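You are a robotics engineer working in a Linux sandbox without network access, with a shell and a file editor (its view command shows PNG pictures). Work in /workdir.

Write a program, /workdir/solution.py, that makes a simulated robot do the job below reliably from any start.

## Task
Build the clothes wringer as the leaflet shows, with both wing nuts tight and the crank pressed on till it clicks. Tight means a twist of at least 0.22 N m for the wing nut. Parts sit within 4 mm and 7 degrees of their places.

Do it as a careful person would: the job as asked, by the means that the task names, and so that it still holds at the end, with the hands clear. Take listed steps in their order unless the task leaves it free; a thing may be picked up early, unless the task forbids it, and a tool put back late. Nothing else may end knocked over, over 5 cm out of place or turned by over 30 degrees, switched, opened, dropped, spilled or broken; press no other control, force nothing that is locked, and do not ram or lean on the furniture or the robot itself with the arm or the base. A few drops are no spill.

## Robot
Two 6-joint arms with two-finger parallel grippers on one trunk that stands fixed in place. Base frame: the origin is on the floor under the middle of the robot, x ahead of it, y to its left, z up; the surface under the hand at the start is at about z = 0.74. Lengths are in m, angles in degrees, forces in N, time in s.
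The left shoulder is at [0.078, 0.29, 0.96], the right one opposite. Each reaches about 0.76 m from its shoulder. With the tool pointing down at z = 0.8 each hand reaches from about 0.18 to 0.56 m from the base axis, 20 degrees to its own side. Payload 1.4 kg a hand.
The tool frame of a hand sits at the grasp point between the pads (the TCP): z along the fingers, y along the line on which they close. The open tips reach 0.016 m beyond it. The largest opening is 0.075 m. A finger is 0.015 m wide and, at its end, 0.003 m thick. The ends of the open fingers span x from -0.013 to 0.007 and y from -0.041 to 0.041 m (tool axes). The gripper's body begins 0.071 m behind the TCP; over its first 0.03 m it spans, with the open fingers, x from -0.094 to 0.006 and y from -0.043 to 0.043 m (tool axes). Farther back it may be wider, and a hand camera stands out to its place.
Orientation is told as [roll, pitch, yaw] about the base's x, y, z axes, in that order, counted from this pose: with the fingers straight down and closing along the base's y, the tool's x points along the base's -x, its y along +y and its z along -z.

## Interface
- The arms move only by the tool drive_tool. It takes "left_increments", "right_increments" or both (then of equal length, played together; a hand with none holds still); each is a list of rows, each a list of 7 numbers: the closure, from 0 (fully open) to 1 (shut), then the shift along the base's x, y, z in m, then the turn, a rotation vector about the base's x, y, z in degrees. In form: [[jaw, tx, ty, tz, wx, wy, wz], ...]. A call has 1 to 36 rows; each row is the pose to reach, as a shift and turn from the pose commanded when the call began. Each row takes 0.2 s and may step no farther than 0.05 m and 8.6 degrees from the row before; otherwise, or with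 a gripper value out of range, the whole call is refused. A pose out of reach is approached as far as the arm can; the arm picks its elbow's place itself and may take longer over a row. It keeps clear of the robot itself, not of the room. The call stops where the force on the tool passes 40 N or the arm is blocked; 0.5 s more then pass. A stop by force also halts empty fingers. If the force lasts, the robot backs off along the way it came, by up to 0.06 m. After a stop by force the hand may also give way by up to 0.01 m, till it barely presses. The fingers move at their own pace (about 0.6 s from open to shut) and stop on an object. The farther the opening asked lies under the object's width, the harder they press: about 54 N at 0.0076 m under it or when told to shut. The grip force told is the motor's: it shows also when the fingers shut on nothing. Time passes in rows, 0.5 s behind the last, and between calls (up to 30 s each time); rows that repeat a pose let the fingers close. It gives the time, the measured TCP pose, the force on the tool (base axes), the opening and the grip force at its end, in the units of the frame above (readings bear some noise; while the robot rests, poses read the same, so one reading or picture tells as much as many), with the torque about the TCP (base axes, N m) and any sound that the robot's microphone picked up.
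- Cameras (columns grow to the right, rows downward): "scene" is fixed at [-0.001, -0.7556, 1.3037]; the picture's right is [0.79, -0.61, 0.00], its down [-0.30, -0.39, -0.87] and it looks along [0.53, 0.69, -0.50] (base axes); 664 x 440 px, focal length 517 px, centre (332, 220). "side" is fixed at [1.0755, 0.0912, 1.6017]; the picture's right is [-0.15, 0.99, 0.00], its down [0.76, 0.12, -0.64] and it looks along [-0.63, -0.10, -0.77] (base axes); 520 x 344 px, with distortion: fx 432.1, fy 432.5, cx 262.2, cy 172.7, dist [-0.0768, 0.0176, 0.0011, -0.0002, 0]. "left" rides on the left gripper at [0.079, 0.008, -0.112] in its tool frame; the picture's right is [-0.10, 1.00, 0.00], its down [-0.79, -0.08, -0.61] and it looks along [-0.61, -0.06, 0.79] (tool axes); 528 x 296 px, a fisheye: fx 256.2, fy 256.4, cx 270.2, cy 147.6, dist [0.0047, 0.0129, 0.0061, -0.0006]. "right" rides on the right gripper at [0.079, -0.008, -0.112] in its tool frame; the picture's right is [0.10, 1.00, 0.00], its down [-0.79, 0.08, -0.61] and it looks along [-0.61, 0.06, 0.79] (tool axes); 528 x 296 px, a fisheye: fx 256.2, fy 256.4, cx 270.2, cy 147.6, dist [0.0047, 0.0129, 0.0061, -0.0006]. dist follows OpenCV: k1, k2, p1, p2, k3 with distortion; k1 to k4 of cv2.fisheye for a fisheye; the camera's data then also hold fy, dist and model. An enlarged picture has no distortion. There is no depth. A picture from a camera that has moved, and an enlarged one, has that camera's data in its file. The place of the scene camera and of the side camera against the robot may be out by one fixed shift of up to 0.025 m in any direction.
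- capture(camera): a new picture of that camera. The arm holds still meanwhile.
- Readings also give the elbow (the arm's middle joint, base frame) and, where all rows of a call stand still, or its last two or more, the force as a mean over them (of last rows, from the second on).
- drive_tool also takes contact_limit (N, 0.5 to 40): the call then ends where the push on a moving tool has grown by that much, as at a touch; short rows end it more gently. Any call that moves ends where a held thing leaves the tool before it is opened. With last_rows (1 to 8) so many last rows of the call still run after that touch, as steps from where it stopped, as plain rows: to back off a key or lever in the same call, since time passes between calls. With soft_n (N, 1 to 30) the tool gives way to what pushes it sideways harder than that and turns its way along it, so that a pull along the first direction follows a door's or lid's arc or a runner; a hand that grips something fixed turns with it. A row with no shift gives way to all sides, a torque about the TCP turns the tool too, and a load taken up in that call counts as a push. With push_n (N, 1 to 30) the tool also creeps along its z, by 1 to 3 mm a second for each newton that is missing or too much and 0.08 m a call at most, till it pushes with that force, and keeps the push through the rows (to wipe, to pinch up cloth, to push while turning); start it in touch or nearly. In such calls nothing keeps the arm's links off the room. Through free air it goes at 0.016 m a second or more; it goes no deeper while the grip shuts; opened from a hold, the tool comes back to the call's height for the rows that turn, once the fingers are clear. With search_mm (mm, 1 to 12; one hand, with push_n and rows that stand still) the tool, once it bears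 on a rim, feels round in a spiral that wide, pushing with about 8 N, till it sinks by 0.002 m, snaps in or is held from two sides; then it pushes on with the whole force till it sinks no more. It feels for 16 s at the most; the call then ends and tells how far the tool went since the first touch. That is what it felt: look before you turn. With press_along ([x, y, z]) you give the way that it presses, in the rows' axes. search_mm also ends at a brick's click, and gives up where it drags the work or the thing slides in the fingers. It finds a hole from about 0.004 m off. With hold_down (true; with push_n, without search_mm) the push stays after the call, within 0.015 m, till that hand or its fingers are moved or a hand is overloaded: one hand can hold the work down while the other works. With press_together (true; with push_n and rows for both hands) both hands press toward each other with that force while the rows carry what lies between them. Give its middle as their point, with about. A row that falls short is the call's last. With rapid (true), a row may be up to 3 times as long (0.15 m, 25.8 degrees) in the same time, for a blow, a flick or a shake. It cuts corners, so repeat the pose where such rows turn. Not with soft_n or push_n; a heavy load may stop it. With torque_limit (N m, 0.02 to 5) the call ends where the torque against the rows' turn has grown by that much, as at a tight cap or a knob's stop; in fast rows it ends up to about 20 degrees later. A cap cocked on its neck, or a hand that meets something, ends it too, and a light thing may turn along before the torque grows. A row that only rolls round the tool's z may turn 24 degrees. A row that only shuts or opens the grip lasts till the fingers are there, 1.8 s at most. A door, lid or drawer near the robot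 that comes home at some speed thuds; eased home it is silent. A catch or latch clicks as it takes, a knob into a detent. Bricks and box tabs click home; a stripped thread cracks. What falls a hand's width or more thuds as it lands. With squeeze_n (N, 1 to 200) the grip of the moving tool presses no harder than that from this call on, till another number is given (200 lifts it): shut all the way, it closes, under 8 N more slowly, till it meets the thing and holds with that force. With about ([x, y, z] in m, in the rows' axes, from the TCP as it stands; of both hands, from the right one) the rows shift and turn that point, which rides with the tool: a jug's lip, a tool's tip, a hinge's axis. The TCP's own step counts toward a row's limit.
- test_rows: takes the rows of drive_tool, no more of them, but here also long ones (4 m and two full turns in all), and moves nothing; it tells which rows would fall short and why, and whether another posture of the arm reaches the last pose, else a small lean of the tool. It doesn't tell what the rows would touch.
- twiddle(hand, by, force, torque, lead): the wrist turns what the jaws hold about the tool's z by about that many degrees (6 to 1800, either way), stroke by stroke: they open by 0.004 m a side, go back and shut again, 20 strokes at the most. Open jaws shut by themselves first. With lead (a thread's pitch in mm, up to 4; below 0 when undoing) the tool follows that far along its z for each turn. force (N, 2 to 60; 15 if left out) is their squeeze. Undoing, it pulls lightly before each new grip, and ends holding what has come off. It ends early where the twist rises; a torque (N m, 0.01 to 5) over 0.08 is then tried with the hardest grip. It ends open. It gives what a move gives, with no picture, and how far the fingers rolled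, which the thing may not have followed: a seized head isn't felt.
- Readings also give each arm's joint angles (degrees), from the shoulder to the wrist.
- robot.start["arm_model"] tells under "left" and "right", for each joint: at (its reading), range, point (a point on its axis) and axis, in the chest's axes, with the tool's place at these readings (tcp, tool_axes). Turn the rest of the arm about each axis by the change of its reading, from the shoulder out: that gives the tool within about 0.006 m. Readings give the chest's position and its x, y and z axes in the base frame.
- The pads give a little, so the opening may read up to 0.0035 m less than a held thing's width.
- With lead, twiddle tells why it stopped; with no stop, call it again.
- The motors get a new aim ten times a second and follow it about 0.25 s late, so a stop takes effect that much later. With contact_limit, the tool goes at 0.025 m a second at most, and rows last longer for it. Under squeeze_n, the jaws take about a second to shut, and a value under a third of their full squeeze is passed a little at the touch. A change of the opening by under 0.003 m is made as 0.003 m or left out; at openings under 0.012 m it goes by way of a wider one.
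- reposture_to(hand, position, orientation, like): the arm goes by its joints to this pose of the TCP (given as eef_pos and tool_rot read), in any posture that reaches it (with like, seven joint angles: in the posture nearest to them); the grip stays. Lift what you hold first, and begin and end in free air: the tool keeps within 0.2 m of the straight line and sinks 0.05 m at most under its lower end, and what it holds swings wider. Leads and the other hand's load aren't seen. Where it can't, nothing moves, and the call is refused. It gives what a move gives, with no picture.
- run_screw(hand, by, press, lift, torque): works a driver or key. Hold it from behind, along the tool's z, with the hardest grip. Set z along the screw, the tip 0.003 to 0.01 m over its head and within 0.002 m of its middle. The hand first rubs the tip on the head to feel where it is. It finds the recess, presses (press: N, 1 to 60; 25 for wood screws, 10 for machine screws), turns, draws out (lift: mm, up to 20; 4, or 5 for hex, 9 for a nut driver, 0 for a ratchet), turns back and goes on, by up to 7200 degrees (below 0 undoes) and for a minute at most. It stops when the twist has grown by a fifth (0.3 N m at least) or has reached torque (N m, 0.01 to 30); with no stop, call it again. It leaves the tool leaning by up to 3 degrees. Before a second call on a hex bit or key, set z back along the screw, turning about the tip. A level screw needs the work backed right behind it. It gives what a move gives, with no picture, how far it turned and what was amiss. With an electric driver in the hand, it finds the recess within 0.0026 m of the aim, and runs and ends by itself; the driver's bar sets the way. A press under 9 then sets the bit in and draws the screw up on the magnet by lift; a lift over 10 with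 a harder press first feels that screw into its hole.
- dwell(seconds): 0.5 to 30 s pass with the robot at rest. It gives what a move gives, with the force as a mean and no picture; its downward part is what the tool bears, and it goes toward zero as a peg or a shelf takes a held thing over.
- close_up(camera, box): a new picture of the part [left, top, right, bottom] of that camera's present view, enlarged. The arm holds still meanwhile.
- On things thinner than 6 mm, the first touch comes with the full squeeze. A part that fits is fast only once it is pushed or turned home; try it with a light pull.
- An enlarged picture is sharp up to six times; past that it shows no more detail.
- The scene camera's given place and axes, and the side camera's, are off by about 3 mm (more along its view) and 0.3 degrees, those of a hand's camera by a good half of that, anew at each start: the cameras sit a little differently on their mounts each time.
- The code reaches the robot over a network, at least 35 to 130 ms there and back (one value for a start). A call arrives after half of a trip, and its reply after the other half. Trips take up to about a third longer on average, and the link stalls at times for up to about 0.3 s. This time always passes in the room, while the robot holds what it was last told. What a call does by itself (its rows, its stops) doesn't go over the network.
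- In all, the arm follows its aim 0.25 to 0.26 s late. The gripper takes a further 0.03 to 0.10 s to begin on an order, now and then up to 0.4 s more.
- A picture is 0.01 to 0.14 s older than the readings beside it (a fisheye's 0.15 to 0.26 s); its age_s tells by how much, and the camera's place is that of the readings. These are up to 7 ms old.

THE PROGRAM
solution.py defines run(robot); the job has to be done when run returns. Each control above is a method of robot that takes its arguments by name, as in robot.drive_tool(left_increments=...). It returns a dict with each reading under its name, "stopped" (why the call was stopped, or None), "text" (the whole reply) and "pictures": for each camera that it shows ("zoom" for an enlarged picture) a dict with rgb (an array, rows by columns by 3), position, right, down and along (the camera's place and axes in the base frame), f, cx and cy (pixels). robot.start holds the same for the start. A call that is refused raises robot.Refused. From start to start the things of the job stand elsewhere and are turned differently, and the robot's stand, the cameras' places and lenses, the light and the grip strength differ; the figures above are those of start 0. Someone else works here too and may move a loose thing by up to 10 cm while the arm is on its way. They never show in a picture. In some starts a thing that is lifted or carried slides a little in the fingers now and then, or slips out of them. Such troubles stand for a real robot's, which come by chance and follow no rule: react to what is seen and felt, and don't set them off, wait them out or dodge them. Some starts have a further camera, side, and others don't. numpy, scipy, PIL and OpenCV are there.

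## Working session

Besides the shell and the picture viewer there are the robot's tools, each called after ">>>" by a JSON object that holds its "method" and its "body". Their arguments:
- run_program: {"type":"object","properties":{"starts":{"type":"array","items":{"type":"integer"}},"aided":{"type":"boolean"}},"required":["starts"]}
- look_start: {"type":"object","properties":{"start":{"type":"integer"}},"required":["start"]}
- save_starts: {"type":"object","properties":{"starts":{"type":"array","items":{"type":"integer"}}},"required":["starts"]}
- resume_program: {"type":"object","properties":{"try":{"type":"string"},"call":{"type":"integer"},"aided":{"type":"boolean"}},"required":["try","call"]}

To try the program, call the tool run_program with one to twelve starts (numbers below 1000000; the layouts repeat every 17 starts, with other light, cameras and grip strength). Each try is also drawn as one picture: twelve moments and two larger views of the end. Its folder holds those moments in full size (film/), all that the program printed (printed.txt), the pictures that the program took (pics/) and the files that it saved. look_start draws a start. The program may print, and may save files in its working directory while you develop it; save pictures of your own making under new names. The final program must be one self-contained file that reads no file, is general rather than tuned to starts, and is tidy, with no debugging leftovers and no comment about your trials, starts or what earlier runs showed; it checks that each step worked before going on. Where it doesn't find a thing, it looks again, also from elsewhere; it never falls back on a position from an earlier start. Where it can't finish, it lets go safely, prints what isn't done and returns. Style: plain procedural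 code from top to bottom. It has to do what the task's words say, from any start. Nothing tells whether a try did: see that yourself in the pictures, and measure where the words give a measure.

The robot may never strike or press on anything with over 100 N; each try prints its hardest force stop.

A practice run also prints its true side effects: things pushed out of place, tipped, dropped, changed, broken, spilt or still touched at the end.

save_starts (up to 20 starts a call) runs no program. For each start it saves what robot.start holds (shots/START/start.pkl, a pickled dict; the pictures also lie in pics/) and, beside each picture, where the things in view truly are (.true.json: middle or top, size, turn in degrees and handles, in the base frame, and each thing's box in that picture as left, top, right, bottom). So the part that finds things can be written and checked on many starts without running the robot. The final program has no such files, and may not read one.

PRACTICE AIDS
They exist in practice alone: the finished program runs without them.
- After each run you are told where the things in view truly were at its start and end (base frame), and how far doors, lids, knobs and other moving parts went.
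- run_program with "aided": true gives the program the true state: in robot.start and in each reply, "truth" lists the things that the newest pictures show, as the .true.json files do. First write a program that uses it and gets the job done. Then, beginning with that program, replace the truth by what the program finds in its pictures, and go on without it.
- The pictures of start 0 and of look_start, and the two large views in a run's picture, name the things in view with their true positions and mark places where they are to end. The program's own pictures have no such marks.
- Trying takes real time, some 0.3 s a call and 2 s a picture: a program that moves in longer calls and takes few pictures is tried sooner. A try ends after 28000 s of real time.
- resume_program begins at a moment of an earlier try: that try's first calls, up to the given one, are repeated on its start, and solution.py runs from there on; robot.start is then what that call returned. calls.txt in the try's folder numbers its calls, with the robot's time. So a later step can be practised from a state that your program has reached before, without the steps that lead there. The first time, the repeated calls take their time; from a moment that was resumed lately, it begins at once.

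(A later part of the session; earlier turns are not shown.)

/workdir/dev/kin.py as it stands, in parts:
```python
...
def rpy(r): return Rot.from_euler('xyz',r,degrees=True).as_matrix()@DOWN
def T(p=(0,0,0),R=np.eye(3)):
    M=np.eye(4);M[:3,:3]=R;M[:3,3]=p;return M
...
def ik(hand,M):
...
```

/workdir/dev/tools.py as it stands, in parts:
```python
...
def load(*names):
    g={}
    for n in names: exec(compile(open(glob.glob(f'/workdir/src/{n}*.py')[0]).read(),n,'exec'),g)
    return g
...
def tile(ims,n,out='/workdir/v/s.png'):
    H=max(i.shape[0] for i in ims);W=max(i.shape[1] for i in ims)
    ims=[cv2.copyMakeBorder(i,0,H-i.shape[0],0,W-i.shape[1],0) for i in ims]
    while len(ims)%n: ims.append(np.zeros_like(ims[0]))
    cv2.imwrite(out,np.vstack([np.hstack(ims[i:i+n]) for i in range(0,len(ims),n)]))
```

```bash
cd /workdir && cat runs/006_start14/out.txt
```

```text
 left t 6.8 pos [0.4281 0.2375 0.8985] err mm [-4.9  1.5 -1.5] deg [0.1 0.7 0.5] F [-1.9, 0.1, -1.0] w 0.0751
 right t 11.0 pos [ 0.429  -0.019   0.9008] err mm [-4.  -3.   0.8] deg [-0.5  0.1 -0.3] F [-2.8, -2.7, 0.2] w 0.0751
[0. 0. 0.] left t 12.7 pos [0.4288 0.2345 0.8985] err mm [-4.2 -1.5 -1.5] deg [-0.1  0.6 -0.1] F [-1.2, -1.9, 0.0] w 0.0183
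[0. 0. 0.] right t 12.7 pos [ 0.4301 -0.0168  0.9014] err mm [-2.9 -0.8  1.4] deg [-1.7 -0.1  2.3] F [-0.9, -1.3, -0.2] w 0.018
[('wringer frame', [0.455, 0.11, 0.843], -90.0, 0)]
[-0.02  0.    0.  ] left t 14.4 pos [0.4243 0.2334 0.9003] err mm [11.3 -2.6  0.3] deg [ 0.1 -1.5  0.3] F [7.5, -3.8, -0.1] w 0.018
[-0.02  0.    0.  ] right t 14.4 pos [ 0.4219 -0.0148  0.9027] err mm [8.9 1.2 2.7] deg [-1.8 -1.2  2.3] F [6.5, 3.8, 0.8] w 0.018
[('wringer frame', [0.451, 0.11, 0.844], -91.0, 1)]
[0.   0.   0.04] left t 16.4 pos [0.3985 0.2383 0.9018] err mm [-14.5   2.3 -38.2] deg [1.  5.6 0.9] F [4.8, -2.7, -11.7] w 0.018
[0.   0.   0.04] right t 16.4 pos [ 0.3989 -0.0134  0.9041] err mm [-14.1   2.6 -35.9] deg [-1.9  4.6  2.8] F [1.4, 1.0, -10.2] w 0.018
[('wringer frame', [0.424, 0.114, 0.843], -90.0, 0)]
[0.   0.   0.06] left t 18.8 pos [0.376  0.2411 0.9361] err mm [-37.    5.1 -63.9] deg [ 1.5 13.7  1.3] F [1.8, -0.6, -18.8] w 0.018
[0.   0.   0.06] right t 18.8 pos [ 0.3795 -0.011   0.9384] err mm [-33.5   5.  -61.6] deg [-2.  11.9  3.3] F [-2.3, 0.7, -12.5] w 0.018
[('wringer frame', [0.394, 0.118, 0.873], -90.0, 7)]
[-0.05  0.    0.  ] left t 21.1 pos [0.3309 0.243  0.9495] err mm [-32.1   7.  -50.5] deg [ 1.8 12.7  1.3] F [4.9, -1.7, -15.4] w 0.018
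[-0.05  0.    0.  ] right t 21.1 pos [ 0.3347 -0.0086  0.9501] err mm [-28.3   7.4 -49.9] deg [-1.5 11.1  3.6] F [0.2, 4.7, -11.5] w 0.018
[('wringer frame', [0.351, 0.12, 0.887], -89.0, 6)]
[ 0.    0.   -0.06] left t 23.5 pos [0.3555 0.242  0.9301] err mm [-7.5  6.  -9.9] deg [ 2.5  3.1 -0.3] F [4.3, -3.0, -0.6] w 0.018
[ 0.    0.   -0.06] right t 23.5 pos [ 0.3518 -0.0091  0.9233] err mm [-11.2   6.9 -16.7] deg [-0.1  3.5  1.5] F [0.9, 5.0, -3.3] w 0.018
[('wringer frame', [0.36, 0.12, 0.865], -92.0, 18)]
[0. 0. 0.] left t 25.3 pos [0.3594 0.2386 0.9359] err mm [-3.6  2.6 -4.1] deg [ 1.   1.2 -0. ] F [1.0, -1.6, -0.2] w 0.0748
[0. 0. 0.] right t 25.3 pos [ 0.3571 -0.0137  0.9325] err mm [-5.9  2.3 -7.5] deg [-0.2  1.7  0.8] F [0.1, 1.1, 0.5] w 0.0751
[('wringer frame', [0.374, 0.127, 0.859], -96.0, 19)]
[-0.07  0.    0.1 ] left t 29.1 pos [0.293  0.2372 1.035 ] err mm [ 0.   1.2 -5. ] deg [ 0.1  0.7 -0.4] F [0.9, 0.8, -1.8] w 0.0748
[-0.07  0.    0.1 ] right t 29.1 pos [ 0.2937 -0.0154  1.0321] err mm [ 0.7  0.6 -7.9] deg [-0.7  1.   0.5] F [0.1, -0.5, -1.4] w 0.0751
[('wringer frame', [0.374, 0.127, 0.859], -96.0, 19)]
```

View /workdir/runs/006_start14/film.png

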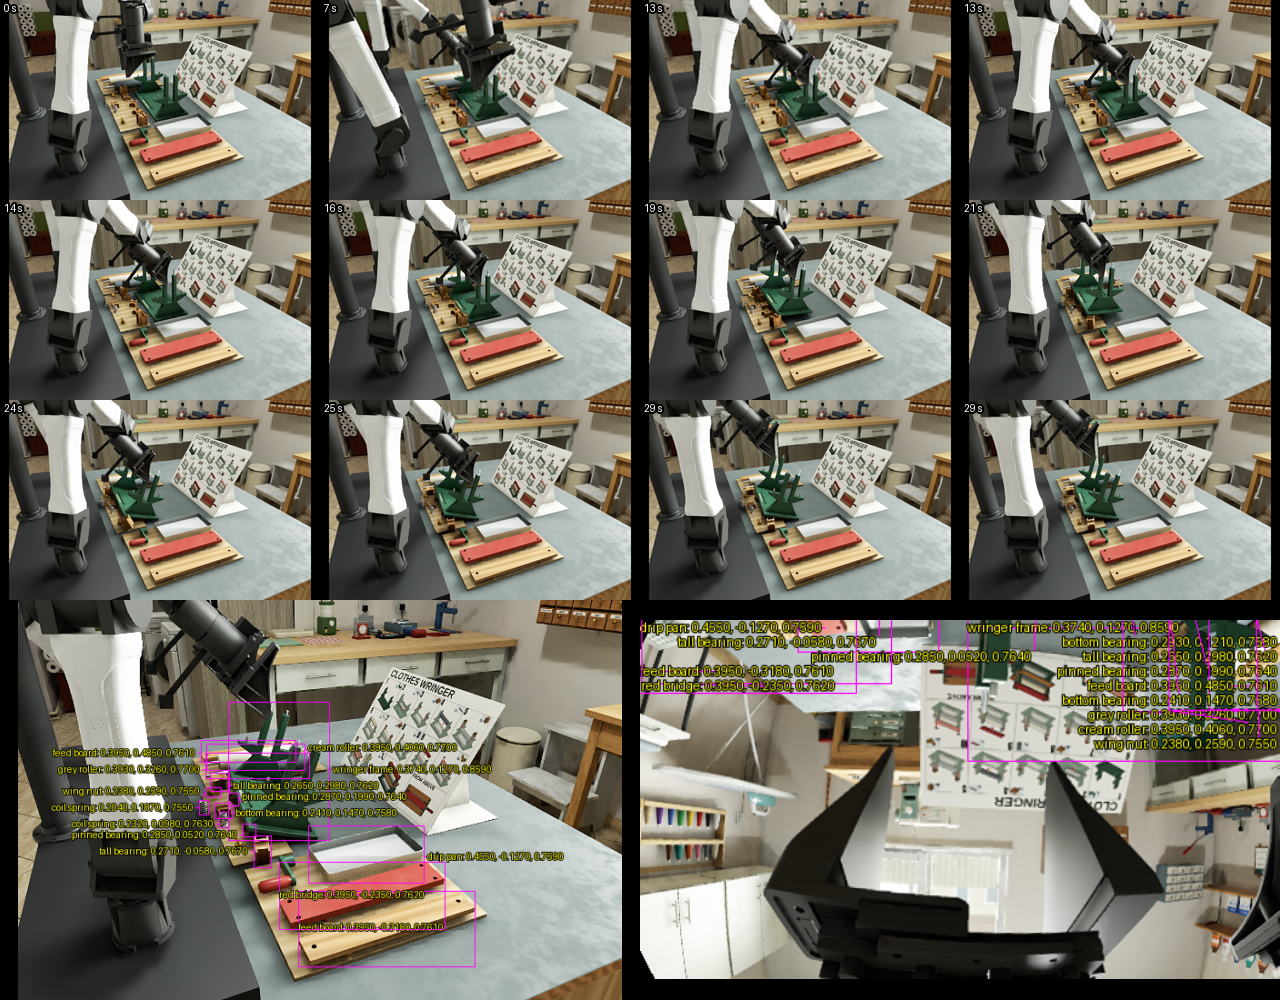

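```bash
cd /workdir
cd dev && cat > play.py <<'E'
from tools import *
from kin import *
np.set_printoptions(suppress=True,linewidth=200,precision=2)
L=pickle.load(open('/workdir/runs/005_start0/log.pkl','rb'))
h='left';prev=None
for e in L:
    if e['call']!='drive_tool' or h+'_increments' not in e['args']: continue
    q=ik(h,T(e[h+'_eef_pos'],rpy(e[h+'_tool_rot'])));c=ik(h,e['cmd'][h])
    if prev is not None and (e.get('tag')=='step' and e['n']%2==0 or e.get('tag')!='step'): print(e.get('tag','    '),'dq',q-prev,'cmd-q',c-q,e[h+'_wrist_force'])
    prev=q
E
python3 play.py | cut -c1-170 | tail -62
```

```text
     dq [ 0.06 -0.06  0.05 -0.14  0.02  0.07] cmd-q [ 0.25  0.16 -0.01 -0.8  -0.52 -0.4 ] [-2.0, 1.1, -0.9]
     dq [-35.35 -12.22  11.36  39.95  36.17  25.13] cmd-q [-0.16  0.43  0.01  0.95  0.49  0.43] [-0.1, -0.4, -0.2]
     dq [ 40.85  27.84 -28.34  -6.65   7.56  21.71] cmd-q [ 0.22  0.17  0.51 -0.34  0.37  0.23] [-2.0, 2.1, -2.1]
     dq [ -5.28 -15.35  41.51 -61.12  -4.17  47.51] cmd-q [ 0.01 -0.67  0.51 -0.62  0.7   0.57] [2.3, -1.5, 0.8]
     dq [ -1.21  15.42 -37.71  40.53   4.32 -57.06] cmd-q [ 0.47  0.87 -1.03  0.58  0.83 -0.36] [-1.9, 1.2, -2.2]
     dq [-14.79 -48.83  59.04 -24.27 -19.34 -32.41] cmd-q [ 0.35 -0.65  0.76 -0.51  0.31 -0.15] [0.7, -1.0, 1.1]
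     dq [ -5.3   65.93 -88.8   47.93   7.48  10.97] cmd-q [-0.06  0.84 -0.72  0.57  0.6   0.56] [-3.4, 0.9, -2.0]
     dq [ 22.06   0.66   7.38 -13.46   4.27   2.58] cmd-q [ 0.17  1.11 -0.5  -0.37  0.44  0.23] [-1.4, 2.1, -0.5]
     dq [ 10.17 -18.85  28.8    4.11  15.45  50.3 ] cmd-q [ 0.51 -0.81  0.54  0.21  0.51  0.55] [3.8, -3.6, 3.0]
     dq [-14.41   2.35   4.71 -19.07   5.89 -65.87] cmd-q [ 0.21  0.29  0.37 -0.09  0.73 -0.17] [-0.3, 0.4, 0.0]
     dq [-26.69 -34.3   41.97 -32.06 -34.16  12.03] cmd-q [-0.39 -0.49  0.29 -0.29 -0.78  0.21] [2.5, -0.9, 2.9]
     dq [ 16.18  14.48 -18.38  29.92 -10.74 -62.79] cmd-q [ 0.05  0.31 -0.54  0.44  0.12 -0.69] [-2.2, 0.8, -1.0]
     dq [ 21.31   8.17 -19.59  10.19  20.95  67.93] cmd-q [ 0.05  0.45 -0.91  0.69  0.21  0.16] [-1.4, 0.9, -0.1]
     dq [-30.94  20.92 -30.26  19.66  -8.23 -68.45] cmd-q [-0.49  1.37 -2.19  1.36 -0.66 -0.73] [-3.4, -0.8, -1.7]
     dq [-26.14 -65.65  75.55 -40.52 -17.76  49.61] cmd-q [ 0.28 -0.35  0.21 -0.31 -0.    0.85] [1.8, 0.6, 1.5]
     dq [63.86 25.22 -7.93 -6.15 65.75  6.03] cmd-q [ 0.49  0.49 -1.02  0.89  0.88 -0.16] [-1.1, 2.6, -1.0]
     dq [  3.61  13.22 -22.08  14.13 -13.99  50.28] cmd-q [ 0.38  0.85 -1.02  0.32 -0.38  0.51] [-0.7, 2.0, -1.2]
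     dq [ -0.78  -0.11   3.93   1.54  10.47 -20.73] cmd-q [-0.09 -0.7   0.35 -0.24  0.63 -0.53] [0.5, -1.6, 1.6]
     dq [-45.64  -3.18  12.63 -31.12 -66.4  -37.  ] cmd-q [-0.1   0.17 -0.8  -0.36 -0.62 -0.41] [-2.9, -0.1, -0.1]
     dq [ 19.31  -5.85 -13.66  32.41  40.69  49.27] cmd-q [ 0.11  0.42 -0.54  0.56  0.4   0.21] [-1.3, 1.0, -0.5]
     dq [ -0.92  15.74 -25.04  26.89   0.42   1.91] cmd-q [-0.31  0.55 -0.46  0.06  0.32  0.19] [-3.0, 0.4, -1.0]
     dq [ 19.28  -5.62  16.87 -26.95   6.97   3.29] cmd-q [ 0.23 -0.02 -0.52 -0.23  0.75  0.2 ] [1.8, -0.4, 0.8]
     dq [-10.16 -18.23  21.05 -12.21  -4.52 -17.63] cmd-q [-0.09 -0.49  0.54 -0.67 -0.43 -0.36] [0.3, -1.6, 0.9]
     dq [ 3.07 -0.4   0.39  1.76  9.37 38.88] cmd-q [ 0.06  0.04 -0.37  0.35  0.33  0.29] [-1.0, 0.7, -0.5]
     dq [ -7.17  17.52  -9.06  -8.24   0.63 -26.96] cmd-q [-0.66  0.91 -1.03 -0.74  0.12 -0.92] [-2.0, 1.0, -1.3]
step dq [-0.28  0.26 -0.21 -0.24  0.08 -0.27] cmd-q [-0.46  0.83 -1.02 -0.52 -0.02 -0.72] [-1.6, 0.3, -1.6]
step dq [-0.04  0.08 -0.09  0.04  0.07 -0.02] cmd-q [-0.31  0.94 -1.13 -0.52 -0.04 -0.54] [-2.1, 0.8, -1.1]
step dq [-0.04  0.34 -0.4   0.05 -0.02 -0.03] cmd-q [-0.36  0.63 -0.76 -0.59 -0.08 -0.58] [-1.1, 0.7, -1.1]
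step dq [-0.12  0.35 -0.44  0.1   0.01 -0.09] cmd-q [-0.25  0.55 -0.65 -0.67 -0.19 -0.51] [-2.0, 0.3, 0.0]
step dq [ 0.05 -0.04  0.03 -0.19  0.08  0.04] cmd-q [-0.06  0.33 -0.42 -0.42 -0.11 -0.36] [-0.6, 0.5, -0.1]
step dq [ 0.08 -0.07  0.05  0.01 -0.01 -0.02] cmd-q [ 0.05  0.03 -0.08 -0.4   0.03 -0.19] [-1.0, -0.3, 0.8]
step dq [ 0.08 -0.01 -0.01  0.05  0.06  0.07] cmd-q [ 0.14 -0.33  0.32 -0.41  0.08 -0.12] [0.5, -0.8, 0.9]
step dq [ 0.06 -0.07  0.13 -0.06 -0.02 -0.03] cmd-q [ 0.19 -0.6   0.59 -0.35  0.24  0.08] [2.8, -1.8, 1.4]
step dq [ 0.03 -0.12  0.22  0.04  0.08  0.07] cmd-q [ 0.28 -0.79  0.64 -0.32  0.25  0.11] [3.1, -1.4, 0.6]
step dq [ 0.    0.03 -0.02  0.05 -0.1  -0.05] cmd-q [ 0.5  -0.83  0.52 -0.27  0.51  0.37] [1.8, -1.8, 0.4]
step dq [-0.03 -0.03  0.04 -0.06 -0.11 -0.04] cmd-q [ 0.27 -0.57  0.28 -0.3   0.51  0.27] [1.1, -0.5, 0.4]
step dq [-0.17  0.05 -0.05 -0.02 -0.05 -0.06] cmd-q [ 0.34 -0.28 -0.03 -0.32  0.4   0.24] [-1.4, 0.2, -0.1]
step dq [-0.1  -0.02  0.04 -0.02  0.    0.  ] cmd-q [-0.   -0.14 -0.21 -0.28  0.14 -0.  ] [-1.1, 0.3, -0.6]
step dq [-0.1  -0.08 -0.01  0.09  0.    0.  ] cmd-q [-0.08 -0.33  0.08 -0.32  0.01 -0.18] [1.4, -0.8, 0.2]
step dq [ 0.    0.    0.02 -0.02  0.    0.  ] cmd-q [-0.29 -0.57  0.32 -0.41 -0.19 -0.43] [0.9, -0.8, 1.4]
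step dq [-0.23 -0.01  0.12 -0.17 -0.15 -0.19] cmd-q [-0.14 -0.81  0.54 -0.38 -0.16 -0.39] [1.1, -0.9, 0.3]
step dq [0.05 0.07 0.07 0.01 0.09 0.08] cmd-q [-0.09 -0.79  0.29 -0.26 -0.18 -0.39] [1.0, -1.8, 0.5]
step dq [ 0.03 -0.06  0.06  0.01  0.02  0.02] cmd-q [ 0.12 -0.51 -0.02 -0.15  0.02 -0.15] [2.1, -0.2, 0.0]
step dq [ 0.19  0.04 -0.05  0.03  0.06  0.08] cmd-q [ 0.23 -0.33 -0.25 -0.05  0.16  0.02] [0.4, 0.4, -0.4]
step dq [ 0.07  0.07 -0.08  0.03  0.04  0.05] cmd-q [ 0.42 -0.14 -0.43  0.04  0.35  0.26] [1.3, 0.3, 0.0]
step dq [ 0.22  0.03 -0.05  0.02 -0.02  0.08] cmd-q [ 0.25  0.14 -0.73  0.17  0.62  0.39] [-1.3, 2.2, -2.0]
step dq [-0.01  0.02 -0.04  0.02 -0.01 -0.01] cmd-q [ 0.38  0.34 -0.87  0.29  0.76  0.54] [-0.6, 1.1, -0.8]
step dq [-0.01  0.02 -0.04  0.02 -0.01 -0.01] cmd-q [ 0.08  0.33 -0.76  0.22  0.56  0.26] [-1.0, 1.8, -1.5]
step dq [-0.21 -0.01  0.01 -0.04 -0.07 -0.09] cmd-q [ 0.04  0.17 -0.41  0.23  0.51  0.17] [-0.7, 1.0, -1.0]
step dq [-0.03  0.08 -0.19  0.24  0.03  0.02] cmd-q [-0.04 -0.07 -0.26  0.14  0.34 -0.02] [-0.9, 1.1, -0.4]
step dq [-0.03 -0.04 -0.04  0.25 -0.13 -0.1 ] cmd-q [-0.08 -0.04 -0.73  0.47  0.39  0.05] [-0.8, 0.5, -0.6]
step dq [-0.05 -0.1  -0.13  0.11 -0.02 -0.  ] cmd-q [-0.09 -0.01 -0.79  0.61  0.37  0.01] [1.8, -0.7, 0.3]
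step dq [ 0.01  0.01 -0.33  0.22  0.04 -0.03] cmd-q [ 0.03 -0.16 -0.69  0.56  0.39  0.06] [-0.8, -0.1, -0.9]
step dq [ 0.03 -0.06 -0.06 -0.01 -0.04 -0.02] cmd-q [-0.01 -0.08 -0.51  0.31  0.43  0.11] [0.2, 0.5, -0.6]
step dq [-0.    0.03 -0.02  0.01  0.06  0.08] cmd-q [-0.01 -0.07 -0.06 -0.18  0.37  0.03] [0.1, -0.1, -0.2]
step dq [ 0.06 -0.02  0.11 -0.07  0.04  0.04] cmd-q [-0.02 -0.01  0.23 -0.52  0.36  0.03] [0.8, -1.7, 0.9]
step dq [ 0.05  0.02  0.   -0.    0.03  0.04] cmd-q [-0.05 -0.01  0.32 -0.63  0.34 -0.01] [0.2, -0.2, -0.1]
step dq [-0.04 -0.02  0.04 -0.17 -0.08 -0.08] cmd-q [-0.02 -0.    0.77 -0.82  0.4   0.03] [0.2, -1.0, 1.1]
step dq [ 0.03 -0.01  0.44 -0.43  0.02  0.02] cmd-q [ 0.    0.07  0.49 -0.64  0.36 -0.02] [1.8, -1.4, 1.2]
step dq [ 0.12  0.01 -0.02  0.04  0.08  0.09] cmd-q [-0.04  0.13  0.21 -0.29  0.38 -0.01] [1.1, 0.0, -0.1]
step dq [0. 0. 0. 0. 0. 0.] cmd-q [-0.03  0.05 -0.18  0.14  0.29 -0.02] [0.1, -0.1, -0.2]
     dq [-29.47 -11.19 -11.41  54.37 -19.58 -21.52] cmd-q [-0.34 -0.34 -0.93  0.47 -0.69 -0.53] [-0.9, -0.3, -2.2]
```

```bash
cd /workdir
cat dev/fing2.py; python3 - <<'E'
import pickle,numpy as np
print({tuple(pickle.load(open(f'/workdir/shots/{s}/start.pkl','rb'))['chest position']) for s in range(17)})
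import sys;sys.path.insert(0,'dev')
from tools import *
L=pickle.load(open('/workdir/runs/005_start0/log.pkl','rb'))
ims=[cv2.convertScaleAbs(e['cams']['zoom']['rgb'][:,:,::-1],alpha=1.6) for e in L if e.get('tag')=='other']
ims+=[cv2.convertScaleAbs(e['cams']['zoom']['rgb'][:,:,::-1],alpha=1.6) for e in L if e.get('tag')=='finger'][:4:3]
tile([cv2.resize(i,None,fx=.8,fy=.8) for i in ims],3)
E
```

```text
from dims2 import *
from kin import rpy
ZS=(16,4,-10,-25,-40,-52,-62)
def build(P,sp):
    out=[]
    for s in(1,-1):
        sec=[(z,P['a']+P['da']*(16-z)/80,P[f'b{i}'],P['g']*max(0,P['gz']-z)/60,P[f't{i}']) for i,z in enumerate(ZS)]
        S=[np.array([q for z,a,b,g,t in(A,B) for q in[(a,s*g,z),(b,s*g,z),(a,s*t,z),(b,s*(g+.4*(t-g)),z)]]) for A,B in zip(sec,sec[1:])]
        out.append(make_model(S,sp))
    return out
P=dict(a=3,da=6,g=2,gz=0)
for i,(b,t) in enumerate(zip((-4,-11,-20,-32,-46,-65,-90),(2,3.5,6,9.5,14,18,21))): P[f'b{i}']=b;P[f't{i}']=t
obs=[];prior={}
for st in(0,6):
    L=pickle.load(open(f'/workdir/runs/005_start{st}/log.pkl','rb'))
    for e in L:
        if e['call']=='drive_tool': last=e
        if e.get('tag') in('finger','other'):
            h=e['args']['camera'] if e['tag']=='finger' else 'right'
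            v=make_view(e['cams']['zoom']);M=pose(last[h+'_eef_pos'],rpy(last[h+'_tool_rot']));w=last[h+'_gripper_width'];v.pose=inverse(M)@v.pose
            B=[(0,pose((0,w/2,0))),(1,pose((0,-w/2,0)))]
            if e['tag']=='finger': g=f'{st}{h}';prior[g]=(.0012,.15)
            else:
                g=e['n']+1000*st;prior[g]=(.006,1);ms=build(P,2);f=register(v,[(ms[k],p) for k,p in B],np.array((0,0,-.02)),spread_of(.004,1),.03,rolls=(-6,-3,0,3,6));v.pose=inverse(f.motion)@v.pose
            obs.append((v,B,g,np.zeros(3)))
R=calibrate2(build,P,list(P),obs,prior,rounds=(16,12,8,6,4,3,3),sd0=3)
oth=[i for i,o in enumerate(obs) if not isinstance(o[2],str)]
tile([overlay(G,*R[i],.85) for i in[0,2,10]+oth[:3]],3)
{(-0.0, -0.0, 0.9601), (-0.0001, 0.0001, 0.96), (-0.0001, 0.0002, 0.96), (-0.0002, -0.0001, 0.9598), (0.0001, 0.0, 0.9602), (-0.0001, -0.0, 0.9599), (0.0002, -0.0001, 0.9601), (0.0, -0.0001, 0.96), (-0.0002, 0.0002, 0.96), (-0.0001, -0.0001, 0.96), (-0.0, 0.0, 0.9599), (-0.0001, -0.0001, 0.9601), (0.0, -0.0, 0.96)}
```

View /workdir/v/s.png

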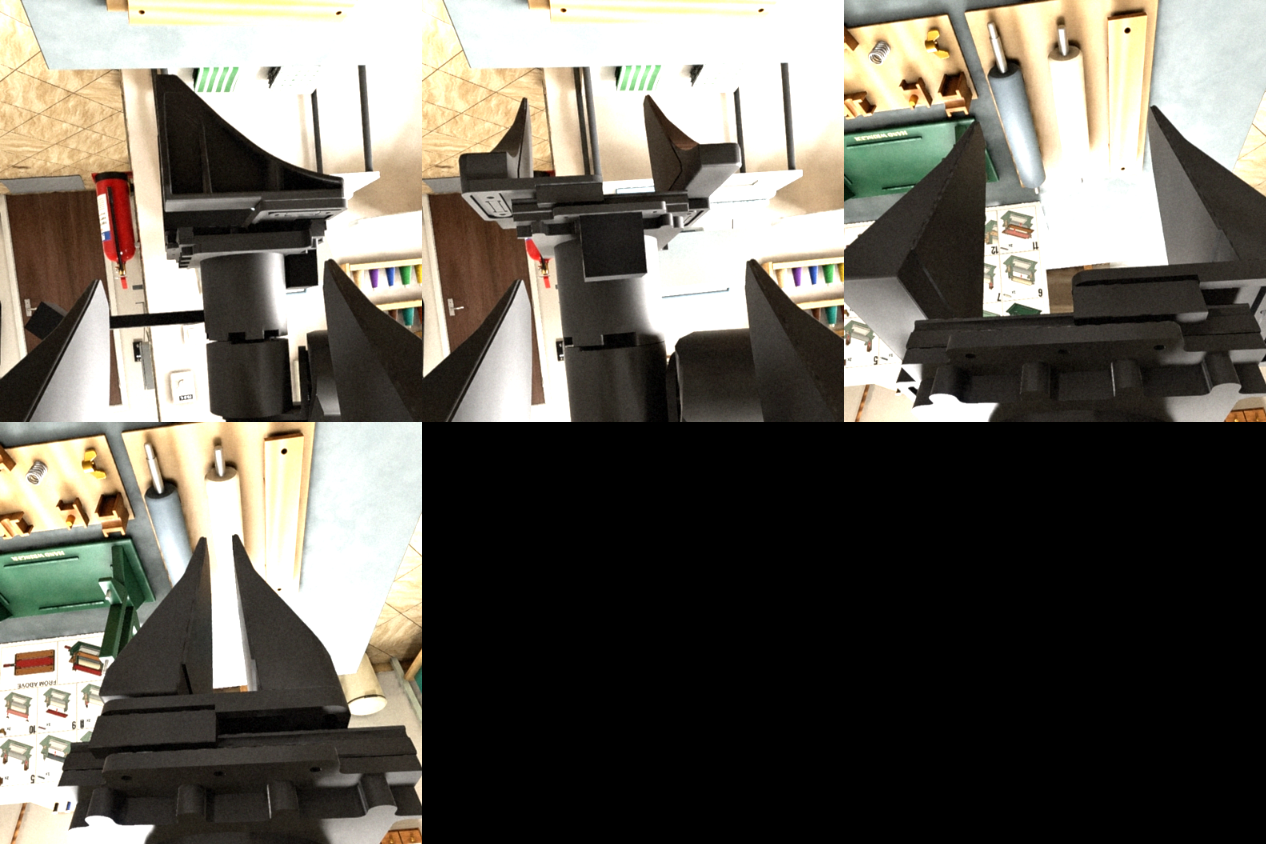

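```bash
cd /workdir && python3 - <<'E'
import pickle,numpy as np,sys
sys.path.insert(0,'dev')
from kin import *
np.set_printoptions(suppress=True,precision=3,linewidth=200)
ims=[]
import cv2
for s in range(17):
    S=pickle.load(open(f'shots/{s}/start.pkl','rb'));P=S['pictures']
    M=T(S['left_eef_pos'],rpy(S['left_tool_rot']));c=P['left']
    print(s,M[:3,3],(np.linalg.inv(M)@np.r_[c['position'],1])[:3]*1e3,M[:3,:3].T@c['along'],c.get('model'),round(c['f']),c['rgb'].shape[:2],np.array(P['scene']['position']),round(P['scene']['f']),P['scene'].get('model'))
    ims.append(cv2.resize(P['scene']['rgb'][:,:,::-1],(240,160),interpolation=cv2.INTER_AREA))
from tools import tile
tile(ims,6)
print(c.keys())
E
```

```text
0 [0.299 0.146 0.99 ] [  78.547    7.815 -111.672] [-0.609 -0.059  0.791] fisheye 256 (296, 528) [-0.001 -0.756  1.304] 517 None
1 [0.313 0.117 0.991] [  79.356    7.256 -111.239] [-0.609 -0.059  0.791] fisheye 256 (296, 528) [0.054 0.801 1.093] 591 None
2 [0.251 0.474 1.017] [  79.482    8.377 -111.512] [-0.609 -0.06   0.791] fisheye 256 (296, 528) [0.343 0.945 1.15 ] 557 None
3 [0.312 0.121 0.991] [  79.497    7.374 -111.361] [-0.61  -0.061  0.79 ] fisheye 256 (296, 528) [-0.03   0.75   1.154] 570 None
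4 [0.267 0.052 0.992] [  79.455    7.337 -111.584] [-0.61  -0.061  0.79 ] fisheye 256 (296, 528) [0.284 0.781 1.075] 563 None
5 [0.293 0.163 0.99 ] [  79.342    7.549 -111.571] [-0.608 -0.058  0.792] fisheye 256 (296, 528) [ 0.16  -0.849  1.312] 541 None
6 [0.271 0.041 0.991] [  79.388    8.183 -111.593] [-0.609 -0.059  0.791] fisheye 256 (296, 528) [ 0.134 -0.963  1.235] 570 None
7 [0.278 0.442 0.987] [  78.776    7.624 -111.647] [-0.61  -0.061  0.79 ] fisheye 256 (296, 528) [ 0.105 -1.211  1.269] 604 None
8 [0.309 0.249 1.022] [  78.824    6.972 -111.396] [-0.609 -0.059  0.791] fisheye 256 (296, 528) [0.052 0.884 1.172] 540 None
9 [0.315 0.107 0.991] [  78.452    7.423 -111.321] [-0.611 -0.06   0.79 ] fisheye 256 (296, 528) [ 0.034 -1.268  1.226] 604 None
10 [0.285 0.175 0.99 ] [  78.751    7.308 -111.855] [-0.609 -0.06   0.791] fisheye 256 (296, 528) [-0.099  0.83   1.088] 604 None
11 [0.274 0.032 0.994] [  78.335    7.618 -111.366] [-0.609 -0.061  0.791] fisheye 256 (296, 528) [0.018 0.693 1.163] 569 None
12 [0.265 0.063 0.991] [  78.537    8.215 -111.187] [-0.609 -0.061  0.791] fisheye 256 (296, 528) [ 0.084 -0.866  1.28 ] 490 None
13 [0.258 0.087 0.991] [  78.327    8.07  -111.17 ] [-0.61 -0.06  0.79] fisheye 256 (296, 528) [0.03  0.762 1.23 ] 546 None
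14 [0.336 0.299 0.99 ] [  79.519    7.666 -111.553] [-0.61  -0.059  0.79 ] fisheye 256 (296, 528) [ 0.103 -0.757  1.246] 496 None
15 [0.264 0.076 0.991] [  78.572    7.521 -111.368] [-0.609 -0.06   0.791] fisheye 256 (296, 528) [0.216 0.778 1.082] 565 None
16 [0.322 0.29  0.99 ] [  79.217    7.279 -111.568] [-0.609 -0.059  0.791] fisheye 256 (296, 528) [0.152 0.966 1.115] 575 None
dict_keys(['position', 'right', 'down', 'along', 'f', 'cx', 'cy', 'fy', 'dist', 'model', 'age_s', 'rgb'])
```

View /workdir/v/s.png

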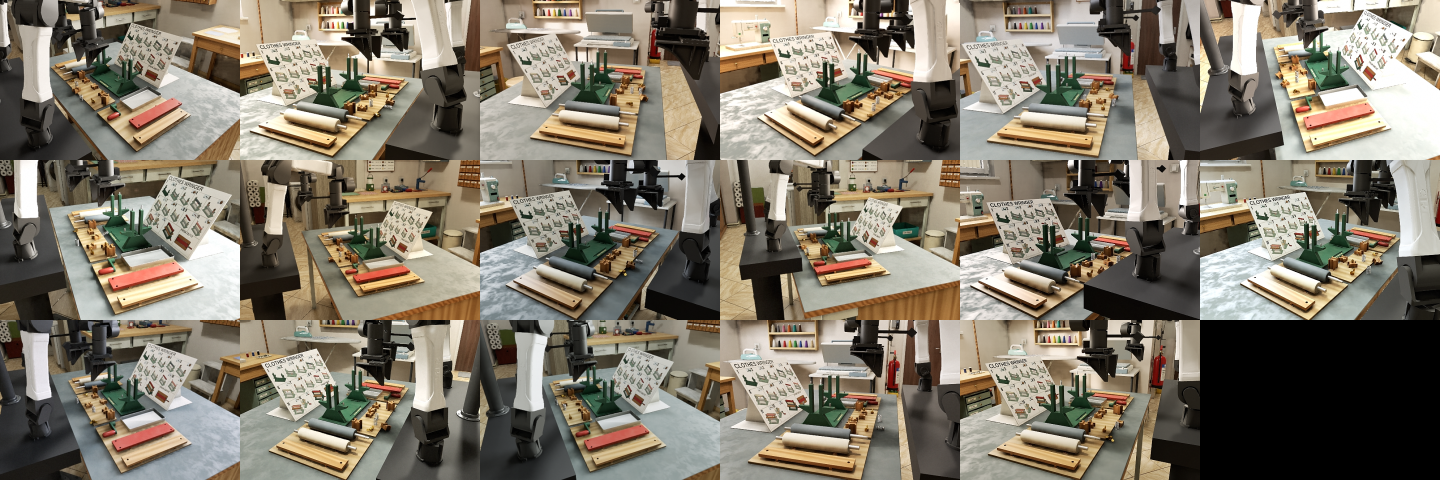

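```bash
cd /workdir/dev && cat > t1.py <<'E'
from tools import *
from kin import *
np.set_printoptions(suppress=True,linewidth=200,precision=2)
L=pickle.load(open('/workdir/runs/005_start0/log.pkl','rb'))
o=[];o2=[];o3=[]
am=pickle.load(open('/workdir/shots/0/start.pkl','rb'))['arm_model']
for e in L:
    if e['call']=='drive_tool': last=e
    if e.get('tag')=='frame' and e['args']['camera']=='left':
        c=e['cams']['zoom'];M=T(last['left_eef_pos'],rpy(last['left_tool_rot']));C=T(c['position'],np.column_stack([c['right'],c['down'],c['along']]))
        D=np.linalg.inv(M)@C;o.append(np.r_[D[:3,3]*1e3,Rot.from_matrix(D[:3,:3]).as_rotvec(degrees=True)])
        o2.append(ik('left',M)-np.delete(last['left_joint angles'],2))
o=np.array(o);print(o.mean(0),o.std(0));print(np.mean(o2,0),np.std(o2,0));print(c['position'],c['along'],last['left_eef_pos'],last['left_tool_rot'],last['left_joint angles'])
print(np.std([e['right_eef_pos'] for e in L if e.get('tag')=='step'][:60],axis=0)*1e3,np.std([e['right_tool_rot'] for e in L if e.get('tag')=='step'][:60],axis=0))
G=load('10','30');ims=[]
for s,cam in((0,'scene'),(10,'scene'),(7,'scene'),(0,'side')):
    p=pickle.load(open(f'/workdir/shots/{s}/start.pkl','rb'))['pictures'][cam];v=G['make_view'](p);im=p['rgb'][:,:,::-1].copy();im=cv2.convertScaleAbs(im,alpha=1.5)
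    for z,x,col in((.89,.15,(0,0,255)),(.83,.15,(0,255,0)),(.77,.15,(255,0,0))):
        P=G['project'](v,np.array([(-.1,-.4,z),(x,-.4,z),(x,.4,z),(-.1,.4,z)]));cv2.polylines(im,[P.astype(np.int32)],False,col,1)
    ims.append(im)
tile(ims,2)
E
python3 t1.py
```

```text
[  78.99    7.85 -111.47  -28.44  -31.35   91.83] [0.29 0.21 0.13 0.05 0.04 0.03]
[ 0.   -0.04  0.05 -0.   -0.01 -0.01] [0.05 0.05 0.07 0.06 0.06 0.05]
[0.21 0.1  1.05] [ 0.98  0.09 -0.17] [0.2803, 0.3007, 1.0486] [0.5, -10.0, 0.2] [0.2, -8.7, 0.0, 95.9, 82.8, 90.6, 0.4]
[0.09 0.16 0.06] [0.   0.   0.05]
```

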